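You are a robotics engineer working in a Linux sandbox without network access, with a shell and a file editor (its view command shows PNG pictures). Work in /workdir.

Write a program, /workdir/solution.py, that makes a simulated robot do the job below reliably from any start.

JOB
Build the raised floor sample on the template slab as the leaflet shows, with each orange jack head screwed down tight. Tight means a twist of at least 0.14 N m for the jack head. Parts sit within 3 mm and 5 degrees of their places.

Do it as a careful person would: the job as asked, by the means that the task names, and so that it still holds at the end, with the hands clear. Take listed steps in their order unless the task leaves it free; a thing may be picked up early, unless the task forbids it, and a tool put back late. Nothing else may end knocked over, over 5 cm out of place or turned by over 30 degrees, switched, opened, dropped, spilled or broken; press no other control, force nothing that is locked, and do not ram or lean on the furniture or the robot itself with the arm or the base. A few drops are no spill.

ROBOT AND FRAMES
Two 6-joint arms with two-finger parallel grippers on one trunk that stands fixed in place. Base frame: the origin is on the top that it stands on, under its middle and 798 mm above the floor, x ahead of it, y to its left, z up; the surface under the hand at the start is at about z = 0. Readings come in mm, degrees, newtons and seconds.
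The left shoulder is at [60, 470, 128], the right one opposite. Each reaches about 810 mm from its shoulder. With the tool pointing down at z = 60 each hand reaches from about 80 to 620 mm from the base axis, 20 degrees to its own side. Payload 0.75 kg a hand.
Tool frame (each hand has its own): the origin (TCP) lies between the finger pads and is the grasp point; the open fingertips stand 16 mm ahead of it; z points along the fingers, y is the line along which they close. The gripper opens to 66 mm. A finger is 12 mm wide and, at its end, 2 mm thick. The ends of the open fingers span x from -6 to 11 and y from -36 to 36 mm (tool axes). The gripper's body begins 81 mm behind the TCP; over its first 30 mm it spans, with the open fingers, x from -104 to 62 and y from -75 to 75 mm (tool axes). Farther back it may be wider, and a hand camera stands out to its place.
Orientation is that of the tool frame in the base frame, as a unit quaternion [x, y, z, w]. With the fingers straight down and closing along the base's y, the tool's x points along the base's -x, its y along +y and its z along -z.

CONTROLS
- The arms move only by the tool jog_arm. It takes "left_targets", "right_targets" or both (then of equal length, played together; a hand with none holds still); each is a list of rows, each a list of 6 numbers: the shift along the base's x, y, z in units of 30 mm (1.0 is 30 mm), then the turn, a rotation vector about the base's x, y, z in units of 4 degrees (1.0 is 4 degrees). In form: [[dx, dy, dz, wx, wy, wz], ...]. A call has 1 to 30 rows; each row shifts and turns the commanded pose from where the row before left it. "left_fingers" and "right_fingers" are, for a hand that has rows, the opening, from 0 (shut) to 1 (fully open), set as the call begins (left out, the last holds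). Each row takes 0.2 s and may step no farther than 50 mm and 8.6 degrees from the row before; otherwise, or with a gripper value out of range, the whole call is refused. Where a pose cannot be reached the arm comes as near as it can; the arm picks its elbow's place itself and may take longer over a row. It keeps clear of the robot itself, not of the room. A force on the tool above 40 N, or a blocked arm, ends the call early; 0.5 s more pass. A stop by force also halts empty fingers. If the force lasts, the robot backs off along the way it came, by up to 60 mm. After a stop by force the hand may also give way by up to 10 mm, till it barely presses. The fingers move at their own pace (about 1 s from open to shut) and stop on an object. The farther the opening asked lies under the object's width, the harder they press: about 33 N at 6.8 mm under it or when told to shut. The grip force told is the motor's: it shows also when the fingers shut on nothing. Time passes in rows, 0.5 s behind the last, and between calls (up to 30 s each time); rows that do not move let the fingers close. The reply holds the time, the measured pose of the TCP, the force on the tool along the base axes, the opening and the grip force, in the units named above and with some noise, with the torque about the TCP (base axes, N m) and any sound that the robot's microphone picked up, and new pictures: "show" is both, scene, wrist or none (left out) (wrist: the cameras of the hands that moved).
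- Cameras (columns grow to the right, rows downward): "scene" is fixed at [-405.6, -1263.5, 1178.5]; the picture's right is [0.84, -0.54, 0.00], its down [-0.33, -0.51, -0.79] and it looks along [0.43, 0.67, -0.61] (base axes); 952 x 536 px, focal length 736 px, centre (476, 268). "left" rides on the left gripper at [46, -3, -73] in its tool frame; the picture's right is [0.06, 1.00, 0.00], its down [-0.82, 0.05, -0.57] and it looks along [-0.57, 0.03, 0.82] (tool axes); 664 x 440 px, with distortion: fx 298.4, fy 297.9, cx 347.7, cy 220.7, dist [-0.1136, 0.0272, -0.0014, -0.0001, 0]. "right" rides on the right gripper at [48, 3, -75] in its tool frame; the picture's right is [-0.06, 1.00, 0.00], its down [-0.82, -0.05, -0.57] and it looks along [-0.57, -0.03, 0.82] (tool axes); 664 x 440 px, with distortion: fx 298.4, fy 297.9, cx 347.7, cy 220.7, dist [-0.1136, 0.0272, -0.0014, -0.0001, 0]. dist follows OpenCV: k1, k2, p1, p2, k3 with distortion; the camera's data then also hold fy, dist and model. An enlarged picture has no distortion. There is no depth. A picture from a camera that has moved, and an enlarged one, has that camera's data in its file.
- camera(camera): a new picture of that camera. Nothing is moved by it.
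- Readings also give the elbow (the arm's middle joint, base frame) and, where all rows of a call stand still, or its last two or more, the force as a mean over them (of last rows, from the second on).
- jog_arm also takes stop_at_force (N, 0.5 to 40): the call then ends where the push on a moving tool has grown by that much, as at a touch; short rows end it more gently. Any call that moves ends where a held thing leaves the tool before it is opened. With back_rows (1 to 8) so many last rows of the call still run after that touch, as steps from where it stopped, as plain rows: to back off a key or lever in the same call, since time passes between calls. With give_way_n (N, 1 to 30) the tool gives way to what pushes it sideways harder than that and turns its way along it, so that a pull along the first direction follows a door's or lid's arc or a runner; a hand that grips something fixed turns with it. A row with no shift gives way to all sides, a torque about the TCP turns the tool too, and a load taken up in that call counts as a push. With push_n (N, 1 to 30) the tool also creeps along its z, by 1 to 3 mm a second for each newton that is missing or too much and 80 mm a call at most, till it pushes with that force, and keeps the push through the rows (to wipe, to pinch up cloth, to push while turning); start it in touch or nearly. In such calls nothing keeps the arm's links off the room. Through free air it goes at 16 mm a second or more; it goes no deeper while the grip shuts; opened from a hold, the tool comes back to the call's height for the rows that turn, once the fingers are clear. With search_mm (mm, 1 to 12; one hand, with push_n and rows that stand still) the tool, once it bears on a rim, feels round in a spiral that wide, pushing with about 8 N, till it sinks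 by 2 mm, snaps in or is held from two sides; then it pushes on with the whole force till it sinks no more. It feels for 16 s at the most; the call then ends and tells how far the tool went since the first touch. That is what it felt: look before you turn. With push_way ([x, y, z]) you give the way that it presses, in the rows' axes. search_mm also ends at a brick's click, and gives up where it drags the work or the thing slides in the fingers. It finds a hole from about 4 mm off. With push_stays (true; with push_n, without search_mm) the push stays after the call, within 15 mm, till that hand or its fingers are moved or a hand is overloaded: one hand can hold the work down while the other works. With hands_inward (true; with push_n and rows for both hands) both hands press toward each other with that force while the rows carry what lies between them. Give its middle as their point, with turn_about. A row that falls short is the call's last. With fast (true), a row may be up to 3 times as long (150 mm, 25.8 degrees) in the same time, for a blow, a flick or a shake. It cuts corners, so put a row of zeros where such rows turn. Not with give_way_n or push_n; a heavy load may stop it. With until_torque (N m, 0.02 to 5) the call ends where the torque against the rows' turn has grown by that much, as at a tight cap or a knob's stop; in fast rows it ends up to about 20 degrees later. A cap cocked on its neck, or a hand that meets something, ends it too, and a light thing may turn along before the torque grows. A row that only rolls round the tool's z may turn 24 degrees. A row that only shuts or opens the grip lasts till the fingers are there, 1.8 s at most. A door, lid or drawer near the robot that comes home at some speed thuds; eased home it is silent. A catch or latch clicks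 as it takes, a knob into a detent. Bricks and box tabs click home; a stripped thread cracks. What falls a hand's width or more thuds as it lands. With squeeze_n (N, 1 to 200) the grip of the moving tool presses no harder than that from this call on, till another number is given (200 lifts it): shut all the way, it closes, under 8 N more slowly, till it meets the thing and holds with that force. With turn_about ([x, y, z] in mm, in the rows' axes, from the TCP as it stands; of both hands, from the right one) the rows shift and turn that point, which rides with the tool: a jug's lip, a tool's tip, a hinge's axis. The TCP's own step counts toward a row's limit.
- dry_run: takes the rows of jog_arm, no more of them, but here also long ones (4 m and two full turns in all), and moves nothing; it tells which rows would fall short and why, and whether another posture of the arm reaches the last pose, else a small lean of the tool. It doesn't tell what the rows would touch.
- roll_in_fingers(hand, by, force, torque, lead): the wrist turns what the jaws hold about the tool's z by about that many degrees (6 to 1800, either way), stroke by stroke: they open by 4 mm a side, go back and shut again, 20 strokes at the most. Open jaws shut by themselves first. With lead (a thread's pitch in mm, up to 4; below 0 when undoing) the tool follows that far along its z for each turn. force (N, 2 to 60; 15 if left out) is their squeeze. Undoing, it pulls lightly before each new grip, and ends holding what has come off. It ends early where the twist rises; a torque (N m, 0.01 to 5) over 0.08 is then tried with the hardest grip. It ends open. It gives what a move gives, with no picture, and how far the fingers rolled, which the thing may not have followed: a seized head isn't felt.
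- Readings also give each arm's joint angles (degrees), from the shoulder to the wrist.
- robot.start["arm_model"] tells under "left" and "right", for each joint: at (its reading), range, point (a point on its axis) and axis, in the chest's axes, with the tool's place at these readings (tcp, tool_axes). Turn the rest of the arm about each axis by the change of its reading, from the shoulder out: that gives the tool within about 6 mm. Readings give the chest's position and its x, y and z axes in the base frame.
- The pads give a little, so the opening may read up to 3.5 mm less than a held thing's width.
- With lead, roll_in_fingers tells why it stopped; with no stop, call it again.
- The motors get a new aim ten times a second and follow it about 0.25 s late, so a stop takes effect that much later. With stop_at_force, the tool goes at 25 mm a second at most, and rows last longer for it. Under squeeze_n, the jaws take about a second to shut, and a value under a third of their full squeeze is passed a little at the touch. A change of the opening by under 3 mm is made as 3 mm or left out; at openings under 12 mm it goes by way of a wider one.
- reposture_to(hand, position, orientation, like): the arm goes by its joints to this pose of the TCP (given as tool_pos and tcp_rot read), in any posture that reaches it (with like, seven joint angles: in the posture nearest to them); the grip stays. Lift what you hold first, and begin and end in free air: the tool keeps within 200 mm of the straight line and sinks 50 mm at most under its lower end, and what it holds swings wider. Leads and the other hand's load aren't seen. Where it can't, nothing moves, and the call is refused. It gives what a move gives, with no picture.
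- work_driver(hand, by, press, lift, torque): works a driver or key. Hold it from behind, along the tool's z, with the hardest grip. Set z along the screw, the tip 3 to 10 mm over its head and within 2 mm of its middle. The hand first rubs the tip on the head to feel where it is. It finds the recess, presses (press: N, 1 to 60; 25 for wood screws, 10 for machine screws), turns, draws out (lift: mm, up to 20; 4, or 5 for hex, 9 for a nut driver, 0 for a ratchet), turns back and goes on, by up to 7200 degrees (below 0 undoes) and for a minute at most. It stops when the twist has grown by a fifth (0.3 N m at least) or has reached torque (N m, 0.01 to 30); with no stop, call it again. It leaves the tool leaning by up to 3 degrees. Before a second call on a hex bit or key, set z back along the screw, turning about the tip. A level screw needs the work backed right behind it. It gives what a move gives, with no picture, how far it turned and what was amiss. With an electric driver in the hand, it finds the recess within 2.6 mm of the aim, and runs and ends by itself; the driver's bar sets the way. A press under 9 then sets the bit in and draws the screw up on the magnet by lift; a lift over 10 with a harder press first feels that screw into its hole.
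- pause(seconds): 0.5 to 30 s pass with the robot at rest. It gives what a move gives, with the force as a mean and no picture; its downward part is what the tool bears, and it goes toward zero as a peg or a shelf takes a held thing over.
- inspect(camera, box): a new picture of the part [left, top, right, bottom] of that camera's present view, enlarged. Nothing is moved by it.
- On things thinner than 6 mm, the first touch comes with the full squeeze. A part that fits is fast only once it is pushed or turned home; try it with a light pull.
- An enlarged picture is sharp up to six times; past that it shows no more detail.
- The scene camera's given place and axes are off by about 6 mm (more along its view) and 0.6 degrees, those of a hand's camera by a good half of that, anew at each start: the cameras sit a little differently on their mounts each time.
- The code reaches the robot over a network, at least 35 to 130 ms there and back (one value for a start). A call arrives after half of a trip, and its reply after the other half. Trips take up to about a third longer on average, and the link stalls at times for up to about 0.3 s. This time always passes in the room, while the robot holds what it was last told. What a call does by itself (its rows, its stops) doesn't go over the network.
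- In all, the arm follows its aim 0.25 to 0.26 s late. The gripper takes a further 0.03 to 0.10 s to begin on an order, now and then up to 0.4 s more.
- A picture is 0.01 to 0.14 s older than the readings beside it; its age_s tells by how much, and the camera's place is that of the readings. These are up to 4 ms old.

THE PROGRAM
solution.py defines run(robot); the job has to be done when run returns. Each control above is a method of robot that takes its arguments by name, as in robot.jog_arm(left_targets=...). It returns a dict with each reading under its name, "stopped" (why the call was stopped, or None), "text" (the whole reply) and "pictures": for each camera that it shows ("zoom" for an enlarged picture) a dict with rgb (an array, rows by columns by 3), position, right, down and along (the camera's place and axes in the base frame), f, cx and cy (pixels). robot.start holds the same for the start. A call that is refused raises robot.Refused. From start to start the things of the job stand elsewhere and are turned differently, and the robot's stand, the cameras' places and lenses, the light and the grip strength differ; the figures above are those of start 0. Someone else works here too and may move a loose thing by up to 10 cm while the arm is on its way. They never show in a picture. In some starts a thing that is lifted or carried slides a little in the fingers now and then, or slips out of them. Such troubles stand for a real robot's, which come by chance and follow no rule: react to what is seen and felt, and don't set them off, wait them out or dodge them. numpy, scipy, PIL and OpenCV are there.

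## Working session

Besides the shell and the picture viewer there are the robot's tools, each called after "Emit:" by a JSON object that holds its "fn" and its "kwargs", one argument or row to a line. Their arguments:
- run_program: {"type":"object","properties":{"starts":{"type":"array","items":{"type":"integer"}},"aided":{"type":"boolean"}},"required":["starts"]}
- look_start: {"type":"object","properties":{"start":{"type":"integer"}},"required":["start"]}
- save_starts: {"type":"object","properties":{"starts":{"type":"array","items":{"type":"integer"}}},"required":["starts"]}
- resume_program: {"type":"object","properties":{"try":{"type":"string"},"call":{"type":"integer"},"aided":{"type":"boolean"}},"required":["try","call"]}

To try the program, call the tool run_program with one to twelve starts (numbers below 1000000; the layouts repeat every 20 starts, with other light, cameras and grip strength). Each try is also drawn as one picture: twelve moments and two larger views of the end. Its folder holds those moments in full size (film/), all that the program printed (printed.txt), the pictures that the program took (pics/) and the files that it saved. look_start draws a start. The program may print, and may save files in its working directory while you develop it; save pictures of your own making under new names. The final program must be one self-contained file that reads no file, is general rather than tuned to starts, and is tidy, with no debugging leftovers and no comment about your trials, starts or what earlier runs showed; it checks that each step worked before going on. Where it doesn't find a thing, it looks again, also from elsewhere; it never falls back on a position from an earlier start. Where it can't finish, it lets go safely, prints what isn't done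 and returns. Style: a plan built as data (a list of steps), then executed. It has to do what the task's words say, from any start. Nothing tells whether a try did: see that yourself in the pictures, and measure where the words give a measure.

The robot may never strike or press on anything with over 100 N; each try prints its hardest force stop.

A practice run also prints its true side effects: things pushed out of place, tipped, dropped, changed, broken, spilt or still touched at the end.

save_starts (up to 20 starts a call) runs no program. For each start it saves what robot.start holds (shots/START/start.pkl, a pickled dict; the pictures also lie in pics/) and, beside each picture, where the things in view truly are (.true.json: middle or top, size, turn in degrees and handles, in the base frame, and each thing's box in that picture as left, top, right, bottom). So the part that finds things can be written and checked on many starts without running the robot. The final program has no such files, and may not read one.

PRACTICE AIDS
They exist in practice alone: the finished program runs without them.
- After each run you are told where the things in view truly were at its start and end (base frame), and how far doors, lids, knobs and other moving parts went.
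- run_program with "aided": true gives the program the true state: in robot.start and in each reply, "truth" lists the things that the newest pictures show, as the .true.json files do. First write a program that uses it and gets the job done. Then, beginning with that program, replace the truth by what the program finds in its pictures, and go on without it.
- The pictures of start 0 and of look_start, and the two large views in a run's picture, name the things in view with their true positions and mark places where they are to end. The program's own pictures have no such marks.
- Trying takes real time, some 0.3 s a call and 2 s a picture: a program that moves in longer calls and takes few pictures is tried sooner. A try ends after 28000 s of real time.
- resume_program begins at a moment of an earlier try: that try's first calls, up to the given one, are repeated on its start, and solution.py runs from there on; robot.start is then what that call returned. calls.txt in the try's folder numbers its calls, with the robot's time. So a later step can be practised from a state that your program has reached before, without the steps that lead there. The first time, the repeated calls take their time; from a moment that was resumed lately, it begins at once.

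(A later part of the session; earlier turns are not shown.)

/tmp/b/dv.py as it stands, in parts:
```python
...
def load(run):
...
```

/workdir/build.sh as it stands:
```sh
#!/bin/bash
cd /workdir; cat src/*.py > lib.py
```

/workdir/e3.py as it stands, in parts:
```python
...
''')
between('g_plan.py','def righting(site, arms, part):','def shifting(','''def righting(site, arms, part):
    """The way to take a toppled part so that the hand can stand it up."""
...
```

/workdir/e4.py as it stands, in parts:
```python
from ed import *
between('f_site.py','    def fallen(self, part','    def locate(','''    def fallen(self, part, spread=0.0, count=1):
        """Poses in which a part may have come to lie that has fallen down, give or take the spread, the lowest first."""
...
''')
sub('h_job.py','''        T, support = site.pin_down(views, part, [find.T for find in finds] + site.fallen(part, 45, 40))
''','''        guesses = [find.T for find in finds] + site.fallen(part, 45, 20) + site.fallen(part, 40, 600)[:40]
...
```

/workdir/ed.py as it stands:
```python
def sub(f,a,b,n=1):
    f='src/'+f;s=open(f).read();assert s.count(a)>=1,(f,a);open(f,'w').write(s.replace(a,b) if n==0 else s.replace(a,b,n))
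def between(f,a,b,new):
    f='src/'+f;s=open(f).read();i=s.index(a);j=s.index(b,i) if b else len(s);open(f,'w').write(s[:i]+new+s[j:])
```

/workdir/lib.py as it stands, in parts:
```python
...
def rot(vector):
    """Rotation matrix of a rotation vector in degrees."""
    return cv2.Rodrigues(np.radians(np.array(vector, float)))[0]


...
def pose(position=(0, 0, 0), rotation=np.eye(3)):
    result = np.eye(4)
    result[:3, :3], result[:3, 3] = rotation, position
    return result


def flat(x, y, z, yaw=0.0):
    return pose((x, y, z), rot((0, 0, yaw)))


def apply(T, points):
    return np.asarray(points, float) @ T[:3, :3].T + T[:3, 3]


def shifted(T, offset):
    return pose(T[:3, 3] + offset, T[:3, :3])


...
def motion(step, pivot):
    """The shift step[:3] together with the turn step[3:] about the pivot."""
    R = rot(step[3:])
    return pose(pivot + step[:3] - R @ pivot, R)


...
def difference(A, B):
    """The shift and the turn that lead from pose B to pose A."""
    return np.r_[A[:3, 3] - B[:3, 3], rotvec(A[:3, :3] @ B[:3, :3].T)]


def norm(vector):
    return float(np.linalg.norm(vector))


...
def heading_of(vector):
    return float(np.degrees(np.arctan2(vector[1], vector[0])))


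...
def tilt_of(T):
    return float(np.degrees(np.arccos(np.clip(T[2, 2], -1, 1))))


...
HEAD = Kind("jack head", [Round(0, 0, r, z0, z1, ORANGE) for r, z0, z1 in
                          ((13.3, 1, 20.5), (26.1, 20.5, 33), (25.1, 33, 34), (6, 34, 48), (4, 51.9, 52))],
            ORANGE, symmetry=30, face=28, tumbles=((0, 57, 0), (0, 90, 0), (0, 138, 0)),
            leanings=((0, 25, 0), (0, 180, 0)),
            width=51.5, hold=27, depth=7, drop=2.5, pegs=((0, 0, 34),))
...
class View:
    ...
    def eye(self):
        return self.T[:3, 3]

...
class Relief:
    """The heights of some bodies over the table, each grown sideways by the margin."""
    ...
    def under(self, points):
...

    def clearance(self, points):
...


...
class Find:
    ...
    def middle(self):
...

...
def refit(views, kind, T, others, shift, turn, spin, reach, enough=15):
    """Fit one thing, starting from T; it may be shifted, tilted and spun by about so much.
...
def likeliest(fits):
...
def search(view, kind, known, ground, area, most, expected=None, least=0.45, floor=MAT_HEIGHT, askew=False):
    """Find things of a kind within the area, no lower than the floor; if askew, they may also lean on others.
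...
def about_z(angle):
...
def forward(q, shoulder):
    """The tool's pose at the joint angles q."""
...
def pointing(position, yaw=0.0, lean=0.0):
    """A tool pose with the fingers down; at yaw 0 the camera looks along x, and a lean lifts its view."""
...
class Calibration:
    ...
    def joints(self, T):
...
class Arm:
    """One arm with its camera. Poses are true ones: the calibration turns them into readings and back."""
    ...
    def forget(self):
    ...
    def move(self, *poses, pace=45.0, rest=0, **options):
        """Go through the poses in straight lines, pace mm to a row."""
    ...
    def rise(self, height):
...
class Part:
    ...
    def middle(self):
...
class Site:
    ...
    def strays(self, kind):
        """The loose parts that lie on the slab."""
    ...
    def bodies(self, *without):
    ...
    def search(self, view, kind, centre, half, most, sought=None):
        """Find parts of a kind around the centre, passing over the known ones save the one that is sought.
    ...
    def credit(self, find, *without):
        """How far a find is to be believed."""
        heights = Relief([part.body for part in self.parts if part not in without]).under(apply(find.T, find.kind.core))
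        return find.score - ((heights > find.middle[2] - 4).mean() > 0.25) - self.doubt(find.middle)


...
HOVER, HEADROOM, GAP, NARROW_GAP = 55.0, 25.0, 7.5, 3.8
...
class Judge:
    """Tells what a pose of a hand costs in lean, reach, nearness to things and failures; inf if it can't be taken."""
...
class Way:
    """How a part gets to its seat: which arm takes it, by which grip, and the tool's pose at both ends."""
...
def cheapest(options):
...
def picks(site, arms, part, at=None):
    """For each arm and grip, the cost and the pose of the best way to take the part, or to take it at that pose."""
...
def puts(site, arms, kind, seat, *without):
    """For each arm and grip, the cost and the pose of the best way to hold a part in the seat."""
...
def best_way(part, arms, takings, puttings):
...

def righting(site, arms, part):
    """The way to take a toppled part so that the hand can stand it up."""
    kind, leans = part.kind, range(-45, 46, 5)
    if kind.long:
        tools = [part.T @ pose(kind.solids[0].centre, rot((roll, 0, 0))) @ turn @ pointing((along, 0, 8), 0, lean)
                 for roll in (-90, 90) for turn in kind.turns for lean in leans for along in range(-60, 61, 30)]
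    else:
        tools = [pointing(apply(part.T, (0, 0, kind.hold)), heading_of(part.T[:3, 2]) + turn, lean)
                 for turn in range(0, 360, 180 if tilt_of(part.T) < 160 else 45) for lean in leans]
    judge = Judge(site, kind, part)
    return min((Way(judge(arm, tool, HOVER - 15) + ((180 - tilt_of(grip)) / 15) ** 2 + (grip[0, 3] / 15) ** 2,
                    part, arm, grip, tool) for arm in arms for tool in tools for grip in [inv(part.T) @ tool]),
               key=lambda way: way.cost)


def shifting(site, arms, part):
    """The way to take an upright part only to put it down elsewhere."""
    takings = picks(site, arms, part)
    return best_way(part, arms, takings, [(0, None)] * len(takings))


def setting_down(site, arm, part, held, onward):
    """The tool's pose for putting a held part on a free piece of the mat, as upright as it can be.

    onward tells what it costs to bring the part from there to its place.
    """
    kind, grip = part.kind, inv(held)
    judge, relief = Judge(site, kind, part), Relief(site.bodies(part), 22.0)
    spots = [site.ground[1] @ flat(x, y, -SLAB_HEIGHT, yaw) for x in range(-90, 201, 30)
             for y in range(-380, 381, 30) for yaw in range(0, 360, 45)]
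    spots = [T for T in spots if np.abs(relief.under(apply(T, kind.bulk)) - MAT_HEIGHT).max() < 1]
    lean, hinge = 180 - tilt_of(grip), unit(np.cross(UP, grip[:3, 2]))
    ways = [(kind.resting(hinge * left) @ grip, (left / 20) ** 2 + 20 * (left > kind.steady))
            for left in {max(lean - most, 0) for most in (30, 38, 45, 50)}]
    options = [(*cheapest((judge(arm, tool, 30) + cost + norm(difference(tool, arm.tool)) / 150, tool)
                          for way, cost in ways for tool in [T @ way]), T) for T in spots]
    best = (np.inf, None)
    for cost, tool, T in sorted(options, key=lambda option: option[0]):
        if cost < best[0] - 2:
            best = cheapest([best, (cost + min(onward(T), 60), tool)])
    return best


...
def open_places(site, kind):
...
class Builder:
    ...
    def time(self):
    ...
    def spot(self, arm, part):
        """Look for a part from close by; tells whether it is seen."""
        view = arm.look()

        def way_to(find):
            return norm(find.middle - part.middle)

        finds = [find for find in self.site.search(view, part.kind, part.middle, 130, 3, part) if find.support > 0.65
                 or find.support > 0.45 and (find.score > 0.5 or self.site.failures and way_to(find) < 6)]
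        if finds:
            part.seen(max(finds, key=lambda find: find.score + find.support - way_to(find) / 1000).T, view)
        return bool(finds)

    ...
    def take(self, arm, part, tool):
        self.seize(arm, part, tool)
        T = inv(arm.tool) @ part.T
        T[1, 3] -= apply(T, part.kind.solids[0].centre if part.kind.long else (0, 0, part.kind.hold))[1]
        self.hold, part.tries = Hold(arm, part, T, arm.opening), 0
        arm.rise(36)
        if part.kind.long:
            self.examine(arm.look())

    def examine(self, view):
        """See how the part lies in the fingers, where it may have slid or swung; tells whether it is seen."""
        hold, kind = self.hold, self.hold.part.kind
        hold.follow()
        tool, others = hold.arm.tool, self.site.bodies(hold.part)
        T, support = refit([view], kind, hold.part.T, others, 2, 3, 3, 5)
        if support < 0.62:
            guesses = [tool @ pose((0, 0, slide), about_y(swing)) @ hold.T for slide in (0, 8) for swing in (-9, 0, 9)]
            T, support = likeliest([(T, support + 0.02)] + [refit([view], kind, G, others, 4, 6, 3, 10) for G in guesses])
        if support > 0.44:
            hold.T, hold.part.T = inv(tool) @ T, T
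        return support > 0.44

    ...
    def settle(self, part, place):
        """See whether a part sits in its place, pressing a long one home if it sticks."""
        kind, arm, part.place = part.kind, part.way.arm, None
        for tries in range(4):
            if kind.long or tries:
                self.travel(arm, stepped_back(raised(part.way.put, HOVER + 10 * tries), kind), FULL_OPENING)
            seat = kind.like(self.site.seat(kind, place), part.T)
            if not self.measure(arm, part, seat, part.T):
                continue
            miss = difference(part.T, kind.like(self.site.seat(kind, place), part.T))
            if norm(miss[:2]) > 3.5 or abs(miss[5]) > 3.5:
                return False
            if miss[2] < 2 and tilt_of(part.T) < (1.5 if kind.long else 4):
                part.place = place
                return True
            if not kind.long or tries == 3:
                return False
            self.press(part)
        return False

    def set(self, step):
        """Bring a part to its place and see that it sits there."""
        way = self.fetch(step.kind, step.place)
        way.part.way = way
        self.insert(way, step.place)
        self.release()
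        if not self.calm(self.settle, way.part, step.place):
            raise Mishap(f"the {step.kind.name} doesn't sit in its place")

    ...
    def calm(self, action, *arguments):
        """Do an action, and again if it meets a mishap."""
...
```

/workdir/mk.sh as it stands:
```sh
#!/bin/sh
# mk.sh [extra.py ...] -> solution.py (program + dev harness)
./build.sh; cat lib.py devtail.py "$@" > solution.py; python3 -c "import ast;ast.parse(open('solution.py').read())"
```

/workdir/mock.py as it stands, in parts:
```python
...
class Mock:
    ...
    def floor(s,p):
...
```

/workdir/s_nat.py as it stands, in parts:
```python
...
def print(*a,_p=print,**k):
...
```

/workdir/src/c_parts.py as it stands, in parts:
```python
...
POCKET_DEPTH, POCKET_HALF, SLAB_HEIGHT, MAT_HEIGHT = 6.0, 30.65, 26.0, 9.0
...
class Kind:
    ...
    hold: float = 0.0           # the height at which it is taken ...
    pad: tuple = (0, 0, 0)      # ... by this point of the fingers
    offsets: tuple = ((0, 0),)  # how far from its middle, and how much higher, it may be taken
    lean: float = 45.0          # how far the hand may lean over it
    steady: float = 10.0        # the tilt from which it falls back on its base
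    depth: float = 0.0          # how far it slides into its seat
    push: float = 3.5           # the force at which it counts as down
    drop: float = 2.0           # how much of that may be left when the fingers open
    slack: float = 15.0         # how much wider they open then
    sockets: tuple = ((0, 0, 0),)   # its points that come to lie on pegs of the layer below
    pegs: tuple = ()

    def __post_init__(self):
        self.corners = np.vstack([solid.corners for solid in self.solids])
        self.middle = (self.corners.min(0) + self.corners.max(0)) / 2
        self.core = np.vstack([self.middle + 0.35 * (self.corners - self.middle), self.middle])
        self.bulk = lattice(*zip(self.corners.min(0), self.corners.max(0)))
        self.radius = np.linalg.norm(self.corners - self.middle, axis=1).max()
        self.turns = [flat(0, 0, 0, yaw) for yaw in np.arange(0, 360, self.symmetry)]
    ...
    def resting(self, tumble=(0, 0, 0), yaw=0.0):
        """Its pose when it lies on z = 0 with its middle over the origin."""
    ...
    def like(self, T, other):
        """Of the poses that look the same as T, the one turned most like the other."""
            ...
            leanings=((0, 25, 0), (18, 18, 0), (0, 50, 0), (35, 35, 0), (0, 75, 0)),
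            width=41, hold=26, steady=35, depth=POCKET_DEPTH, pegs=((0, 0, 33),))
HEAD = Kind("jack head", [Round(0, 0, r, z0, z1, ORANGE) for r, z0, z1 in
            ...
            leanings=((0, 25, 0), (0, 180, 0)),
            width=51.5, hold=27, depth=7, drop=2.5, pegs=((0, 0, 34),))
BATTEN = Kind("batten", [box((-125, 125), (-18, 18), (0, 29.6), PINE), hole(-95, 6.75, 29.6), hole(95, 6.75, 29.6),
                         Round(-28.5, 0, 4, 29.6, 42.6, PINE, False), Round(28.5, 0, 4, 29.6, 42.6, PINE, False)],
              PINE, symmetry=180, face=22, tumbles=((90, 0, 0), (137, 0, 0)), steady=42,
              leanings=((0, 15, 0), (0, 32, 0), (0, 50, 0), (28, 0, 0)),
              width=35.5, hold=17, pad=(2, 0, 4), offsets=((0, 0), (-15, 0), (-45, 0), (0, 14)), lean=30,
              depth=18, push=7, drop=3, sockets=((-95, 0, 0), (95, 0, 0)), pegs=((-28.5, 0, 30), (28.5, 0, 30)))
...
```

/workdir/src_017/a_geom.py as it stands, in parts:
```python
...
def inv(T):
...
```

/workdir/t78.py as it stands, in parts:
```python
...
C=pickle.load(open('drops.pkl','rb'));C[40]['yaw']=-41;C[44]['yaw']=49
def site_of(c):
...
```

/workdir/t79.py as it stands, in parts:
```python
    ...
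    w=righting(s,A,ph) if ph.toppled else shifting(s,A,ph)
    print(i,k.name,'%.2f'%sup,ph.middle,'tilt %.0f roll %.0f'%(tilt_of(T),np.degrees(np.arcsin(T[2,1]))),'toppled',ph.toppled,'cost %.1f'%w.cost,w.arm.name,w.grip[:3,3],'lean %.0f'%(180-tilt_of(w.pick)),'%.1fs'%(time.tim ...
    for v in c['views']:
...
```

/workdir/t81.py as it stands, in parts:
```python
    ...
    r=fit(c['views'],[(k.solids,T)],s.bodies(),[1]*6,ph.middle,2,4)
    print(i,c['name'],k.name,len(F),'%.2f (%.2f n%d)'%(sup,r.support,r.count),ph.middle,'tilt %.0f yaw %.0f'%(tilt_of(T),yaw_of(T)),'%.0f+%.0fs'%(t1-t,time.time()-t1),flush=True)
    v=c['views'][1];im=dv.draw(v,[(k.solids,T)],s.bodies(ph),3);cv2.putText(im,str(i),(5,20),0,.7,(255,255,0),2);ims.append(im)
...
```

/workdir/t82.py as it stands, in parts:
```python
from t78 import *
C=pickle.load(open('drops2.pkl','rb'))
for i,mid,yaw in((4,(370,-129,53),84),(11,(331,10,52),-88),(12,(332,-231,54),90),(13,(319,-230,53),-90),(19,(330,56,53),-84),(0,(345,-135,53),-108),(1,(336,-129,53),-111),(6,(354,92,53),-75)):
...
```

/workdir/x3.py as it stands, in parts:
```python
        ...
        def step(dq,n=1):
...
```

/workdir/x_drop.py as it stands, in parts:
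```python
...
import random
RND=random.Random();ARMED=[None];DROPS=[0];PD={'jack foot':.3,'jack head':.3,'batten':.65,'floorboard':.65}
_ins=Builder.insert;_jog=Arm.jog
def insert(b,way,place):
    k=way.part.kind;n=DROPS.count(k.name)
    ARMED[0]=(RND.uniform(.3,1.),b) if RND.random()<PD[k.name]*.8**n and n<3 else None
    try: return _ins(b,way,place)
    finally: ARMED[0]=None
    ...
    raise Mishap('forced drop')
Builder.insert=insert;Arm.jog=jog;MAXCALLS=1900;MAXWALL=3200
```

```bash
cd /workdir; cat > e5.py <<'EOF'
from ed import *
between('g_plan.py','def righting(site, arms, part):','def shifting(','''def righting(site, arms, part):
    """The way to take a toppled part so that the hand can stand it up; a slantwise grip at least turns it."""
    kind, leans = part.kind, range(-45, 46, 5)
    if kind.long:
        tools = [(part.T @ pose(kind.solids[0].centre, rot((roll, 0, 0))) @ turn @ pointing((along, 0, 8), 0, lean),
                  abs(along) / 4) for roll in (-90, 90) for turn in kind.turns for lean in leans
                 for along in (0, -56, 56, -76, 76)]
    else:
        tools = [(tool, 200 * (tool[:3, 1] @ part.T[:3, 2]) ** 2) for turn in range(0, 360, 30) for lean in leans
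                 for tool in [pointing(apply(part.T, (0, 0, kind.hold)), heading_of(part.T[:3, 2]) + turn, lean)]]
    judge = Judge(site, kind, part)
    return min((Way(judge(arm, tool, HOVER - 15) + ((180 - tilt_of(grip)) / 15) ** 2 + cost, part, arm, grip, tool)
                for arm in arms for tool, cost in tools for grip in [inv(part.T) @ tool]), key=lambda way: way.cost)


def freeing(site, part, tool):
    """The tool's pose, a little to the side and turned, from which a part can be lifted past what overhangs it."""
    relief, points = Relief(site.bodies(part), 10.0), apply(part.T, part.kind.bulk)
    moves = [(motion(np.r_[tool[:2, 1] * shift, 3, 0, 0, spin], tool[:3, 3]), abs(shift) + abs(spin))
             for shift in range(-16, 17, 4) for spin in range(-16, 17, 4)]
    return cheapest(((relief.under(apply(M, points)) > part.middle[2] + 12).sum() + cost / 8, M @ tool)
                    for M, cost in moves)[1]


''')
between('g_plan.py','    ways = [(kind.resting(hinge * left) @ grip','    best = (np.inf, None)','''    ways = [(kind.resting(hinge * left) @ grip, left) for left in {max(lean - most, 0) for most in (30, 38, 45, 50)}]

    def cost_of(tool, left):
        """A part that is left leaning falls over, and has to be taken again with the hand leaning the other way."""
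        cost = judge(arm, tool, 30) + (left / 20) ** 2 + norm(difference(tool, arm.tool)) / 150
        if left > kind.steady and cost < np.inf:
            cost += 16 + min(judge(arm, pose(tool[:3, 3], about_z(180) @ tool[:3, :3]), 30), 30)
        return cost

    options = [(*cheapest((cost_of(T @ way, left), T @ way) for way, left in ways), T) for T in spots]
''')
sub('h_job.py','''        arm.rise(36)
        if part.kind.long:
''','''        if part.kind is BATTEN and part in self.site.strays(BATTEN):
            arm.move(freeing(self.site, part, arm.command), pace=5)
        arm.rise(36)
        if part.kind.long:
''')
sub('h_job.py','''            if miss[2] < 2 and tilt_of(part.T) < (1.5 if kind.long else 4):
''','''            if miss[2] < -kind.play - 2:
                return False
            if miss[2] < kind.play and tilt_of(part.T) < (1.5 if kind.long else 4):
''')
sub('h_job.py','''            if norm(miss[:2]) > 3.5 or abs(miss[5]) > 3.5:
                return False
            if miss[2] < -kind.play - 2:
''','''            if norm(miss[:2]) > 3.5 or abs(miss[5]) > 3.5 or miss[2] < -kind.play - 3:
''')
sub('c_parts.py','''    slack: float = 15.0         # how much wider they open then
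''','''    slack: float = 15.0         # how much wider they open then
    play: float = 2.0           # how far above its seat it may be seen when it is in
''')
sub('c_parts.py','depth=7, drop=2.5,','depth=7, drop=3, play=4.5,')
sub('c_parts.py','depth=POCKET_DEPTH, pegs','depth=POCKET_DEPTH, play=2.5, pegs')
sub('h_job.py','''        """Bring a part to its place and see that it sits there."""
''','''        """Bring a part to its place, unless one has already slipped into it, and see that it sits there."""
        seat = self.site.seat(step.kind, step.place)
        for part in self.site.strays(step.kind):
            near = part.way and norm(difference(step.kind.like(part.T, seat), seat)) < 12
            if near and self.calm(self.settle, part, step.place):
                return
''')
between('h_job.py','        finds = [find for find in self.site.search(view, part.kind, part.middle, 130','        if finds:','''        floor = Relief([self.site.ground])
        finds = [find for find in self.site.search(view, part.kind, part.middle, 130, 3, part)
                 if floor.clearance(apply(find.T, find.kind.corners)) > -14
                 and find.support > (0.45 if find.score > 0.5 or self.site.failures and way_to(find) < 6 else 0.65)]
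''')
sub('f_site.py','''        return find.score - ((heights''','''        score = max(find.score, find.support - 0.15) if self.failures else find.score
        return score - ((heights''')
sub('f_site.py','''        """How far a find is to be believed."""''','''        """How far a find is to be believed; a thing that has fallen on one of its own colour shows only its edges."""''')
sub('h_job.py','''            T, support = likeliest([(T, support + 0.02)] + [refit([view], kind, G, others, 4, 6, 3, 10) for G in guesses])
''','''            fits = [refit([view], kind, guess, others, 4, 6, 3, 10) for guess in guesses]
            T, support = likeliest([(T, support + 0.02)] + fits)
''')
EOF
python3 e5.py; ./build.sh; awk 'length>120' lib.py; sed -n 1,96p src/a_geom.py | grep -A6 -E "def (motion|difference|nudged)"; grep -vE 'refit|stroke|  down|search|locate' runs/022_start129/notes.txt | awk '/STEP 15/,0' | sed 's/  */ /g; s/jack //' | cut -c1-150 | head -40
```

```text
        """Poses in which a part may have come to lie that has fallen down, give or take the spread, the lowest first."""
def motion(step, pivot):
    """The shift step[:3] together with the turn step[3:] about the pivot."""
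    R = rot(step[3:])
    return pose(pivot + step[:3] - R @ pivot, R)


def nudged(T, step):
    return motion(step, T[:3, 3]) @ T


def difference(A, B):
    """The shift and the turn that lead from pose B to pose A."""
    return np.r_[A[:3, 3] - B[:3, 3], rotvec(A[:3, :3] @ B[:3, :3].T)]


def norm(vector):
    return float(np.linalg.norm(vector))
[819 t1289 w2563] STEP 15 set floorboard at (0, 28.5)
[819 t1289 w2564] way 6.63 left [531.7 78.6 7.4 0.2 90.1] lean 18.9 19.0 yaw -90 0 grip [-15.1 0. 23.6] leeway 14.46 26.47
[828 t1299 w2578] held True [ 0.8 0.1 0.3 0.8 -0.1 -0.1] w 54.4
[828 t1299 w2578] took 54.4 24.8
[829 t1303 w2582] FORCED DROP 0.87 [-41.7 19.8 135.9 5. -14.4]
[831 t1306 w2585] MISHAP forced drop [(0.82, 94), (0.68, 91)]
[833 t1309 w2590] refind
[839 t1331 w2709] pin_down floorboard 0.47 [336. -16. 122.] t3
[839 t1331 w2709] way 2.77 right [335.6 -15.6 114.2 3.2 -14. ] lean 12.7 12.67 yaw -15 0 grip [ 1.3 0. 23.6] leeway 29.14 20.77
[842 t1367 w2745] way 2.61 right [304.3 -9.5 112.8 0.4 -13.5] lean 12.82 12.67 yaw -14 0 grip [ 1.3 0. 23.6] leeway 28.67 20.77
[851 t1385 w2780] held True [-0.1 -0.2 1.1 -0. 0.4 -0.3] w 54.4
[851 t1385 w2780] took 54.4 24.5
[852 t1386 w2782] FORCED DROP 0.34 [-38.3 18.7 127.7 1.3 -12.9]
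[854 t1388 w2785] MISHAP forced drop [(0.57, 69), (0.71, 66)]
[856 t1390 w2787] refind
[862 t1415 w2969] pin_down floorboard 0.63 [306. -11. 121.] t10
[862 t1415 w2969] way 5.99 right [306.1 -9.8 114.1 10.5 -12.2] lean 16.5 12.67 yaw 170 0 grip [-13.7 0. 23.6] leeway 31.8 23.96
[871 t1463 w3041] held True [-1. 0.2 1.5 -0.4 -0.1 -0. ] w 54.4
[871 t1463 w3041] took 54.4 25.1
[873 t1468 w3054] held True [ 0.2 -0.2 0.1 -2.2 0.1 0.2] w 54.4
[890 t1483 w3089] lower 0.63 -0.7,1.1,15.6,0.4:-0 -0.0,-0.1,14.7,0.1:0 0.7,-0.4,11.9,-0.4:0 0.7,-0.7,9.2,-0.3:-0 0.8,0.0,7.9,-0.3:1 0.7,-0.1,5.5,-0.2:
[895 t1488 w3100] measured True floorboard [ 0.2 28. 78. 1. 0.4]
[895 t1488 w3100] STEP 16 set floorboard at (0, -28.5)
[895 t1488 w3101] way 2.16 right [ 530.2 -140.3 8.7 0.2 89.9] lean 6.31 6.33 yaw 90 0 grip [-12.3 0. 23.4] leeway 20.14 39.22
[904 t1499 w3122] held True [-0.1 -0.2 0.2 0.1 -0. -0.1] w 54.4
[904 t1499 w3122] took 54.4 25.2
[905 t1502 w3130] FORCED DROP 0.85 [-34.5 -16.8 124. 3.1 17.8]
[907 t1505 w3134] MISHAP forced drop [(0.83, 120), (0.8, 119)]
[909 t1508 w3137] refind
[915 t1528 w3219] pin_down floorboard 0.7 [309. -49. 131.] t15
[915 t1528 w3219] way 4.42 right [308.5 -47. 124.2 15.1 16.4] lean 15.05 0.0 yaw 16 0 grip [ 4. 0. 23.] leeway 49.24 31.39
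[915 t1528 w3219] MISHAP is not a: return _jog(a,steps,opening,**k)
 ~~~~^^^^^^^^^^^^^^^^^^^^^
 File "solution.py", line 1818, in g
 r=f(*a,**k)
 File "solution.py", line 800, in jog
 self.take(self.robot.jog_arm(**{self.name + "_targets": (some / ROW_UNITS).tolist()}, **options))
 ~~~~~~~~~~~~~~~~~~^^^^^^^^^^^^^^^^^^^^^^^^^^^^^^^^^^^^^^^^^^^^^^^^^^^^^^^^^^^^^^^^^^^^
 File "solution.py", line 1804, in call
 if len(LOG)>MAXCALLS or len(STOPS)>MAXSTOPS or wall.time()-T0>MAXWALL: raise Watchdog()
```

```bash
cd /workdir; cat > e6.py <<'EOF'
from ed import *
sub('f_site.py','Poses in which a part may have come to lie that has fallen down, give or take the spread, the lowest first.','Poses in which a part may lie that has fallen straight down, give or take the spread; the lowest first.')
sub('h_job.py','            if kind.long or tries:\n','            if kind.long or tries or self.site.failures:\n')
EOF
python3 e6.py; ./build.sh; awk 'length>120' lib.py; cat > t83.py <<'EOF'
from t78 import *
def arms_of():
    out=[]
    for n in('right','left'):
        a=Arm.__new__(Arm);a.name=n;a.side=1 if n=='left' else -1;a.shoulder=np.array([60.,470*a.side,128]);a.mount=np.eye(4);a.forget();out.append(a)
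    return out
C2=pickle.load(open('drops2.pkl','rb'));A=arms_of()
def go(s,p):
    s.parts.append(p);s.failures=[];t=time.time();w=righting(s,A,p);t1=time.time();k=p.kind
    print(k.name,'cost %.1f'%w.cost,w.arm.name,w.grip[:3,3],'lean %.0f / %.0f'%(180-tilt_of(w.pick),180-tilt_of(w.grip)),'free',difference(freeing(s,p,w.pick),w.pick),'%.1fs'%(t1-t),end=' ')
    w.arm.reading=forward(w.arm.model.joints(w.pick),w.arm.shoulder);P=puts(s,A,k,s.seat(k,open_places(s,k)[0]),p)
    c,tool=setting_down(s,w.arm,p,inv(w.grip),lambda T:best_way(p,A,picks(s,A,p,T),P).cost);T=tool@inv(w.grip)
    print('-> %.1f'%c,T[:3,3],'tilt %.0f'%tilt_of(T),'%.1fs'%(time.time()-t1))
for i,mid,yaw in((4,(370,-129,53),84),(11,(331,10,52),-88),(13,(319,-230,53),-90),(19,(330,56,53),-84),(0,(345,-135,53),72),(6,(354,92,53),105)):
    s=site_of(C2[i]);k=BATTEN;T=k.resting((90,0,0),yaw);go(s,Part(k,shifted(T,np.array(mid)-apply(T,k.middle))))
s=site_of(C[19]);s.parts.append(Part(BATTEN,flat(350,165,9,0)));T=HEAD.resting((0,57,0),-148);go(s,Part(HEAD,shifted(T,np.array((378,200,36))-apply(T,HEAD.middle))))
s=site_of(C[19]);T=HEAD.resting((0,57,0),-115);go(s,Part(HEAD,shifted(T,np.array((246,-418,37))-apply(T,HEAD.middle))))
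EOF
OMP_NUM_THREADS=1 python3 t83.py
```

```text
batten cost 50.1 right [56.  8. 15.] lean 0 / 90 free [-16.   2.   3.   0.  -0.  -8.] 0.1s -> 48.2 [ 303. -321.   21.] tilt 40 0.9s
batten cost 50.1 left [-56.   8.  15.] lean 0 / 90 free [12.  0.  3.  0.  0.  4.] 0.1s -> 49.6 [321. 126.  21.] tilt 40 3.3s
batten cost 50.2 right [56.  8. 15.] lean 0 / 90 free [16.  0.  3.  0.  0. -4.] 0.1s -> 46.7 [ 342. -376.   21.] tilt 40 0.9s
batten cost 50.1 left [-56.   8.  15.] lean 0 / 90 free [16.  2.  3.  0.  0.  0.] 0.1s -> 47.0 [350. 202.  21.] tilt 40 1.0s
batten cost 50.1 right [-56.   8.  15.] lean 0 / 90 free [ 8. -2.  3.  0. -0. 12.] 0.1s -> 48.3 [ 378. -296.   21.] tilt 40 3.3s
batten cost 48.5 left [-0.  8. 15.] lean 10 / 90 free [-12.  -3.   3.  -0.   0. -12.] 0.1s -> 41.4 [403. 237.  34.] tilt 40 0.9s
jack head cost 118.0 left [-0.  0. 27.] lean 15 / 51 free [16.  1.  3. -0.  0.  8.] 0.1s -> 63.0 [470. 247.  13.] tilt 21 5.4s
jack head cost 25.8 right [-0. -0. 27.] lean 15 / 72 free [0. 0. 3. 0. 0. 0.] 0.1s -> 29.6 [ 321. -298.   17.] tilt 42 1.0s
```

```bash
cd /workdir; python3 - <<'EOF'
s=open('x_drop.py').read()
s=s.replace("PD={'jack foot':.3,'jack head':.3,'batten':.65,'floorboard':.65}","SEEN=[];WHEN={'jack foot':RND.randrange(14),'jack head':RND.randrange(10),'batten':RND.randrange(2),'floorboard':RND.randrange(3)}")
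s=s.replace("k=way.part.kind;n=DROPS.count(k.name)","k=way.part.kind;n=SEEN.count(k.name);SEEN.append(k.name)")
s=s.replace("(RND.uniform(.3,1.),b) if RND.random()<PD[k.name]*.8**n and n<3 else None","(RND.uniform(.45,1.),b) if n==WHEN[k.name] else None")
s=s.replace("MAXWALL=3200","MAXWALL=3500")
open('x_drop.py','w').write(s)
EOF
./mk.sh x_drop.py; rm -rf src_023; cp -r src src_023; OMP_NUM_THREADS=1 timeout 100 python3 mock.py 10 2>&1 | tail -3; grep -E 'STEP|MISHAP' mock/10/notes.txt | tail -3
```

```text
[501 t702 w95] STEP 11 set jack head at (-60, 95)
[530 t729 w97] STEP 12 screw jack head at (-60, 95)
[600 t860 w99] STEP 13 set batten at (60, 0)
```

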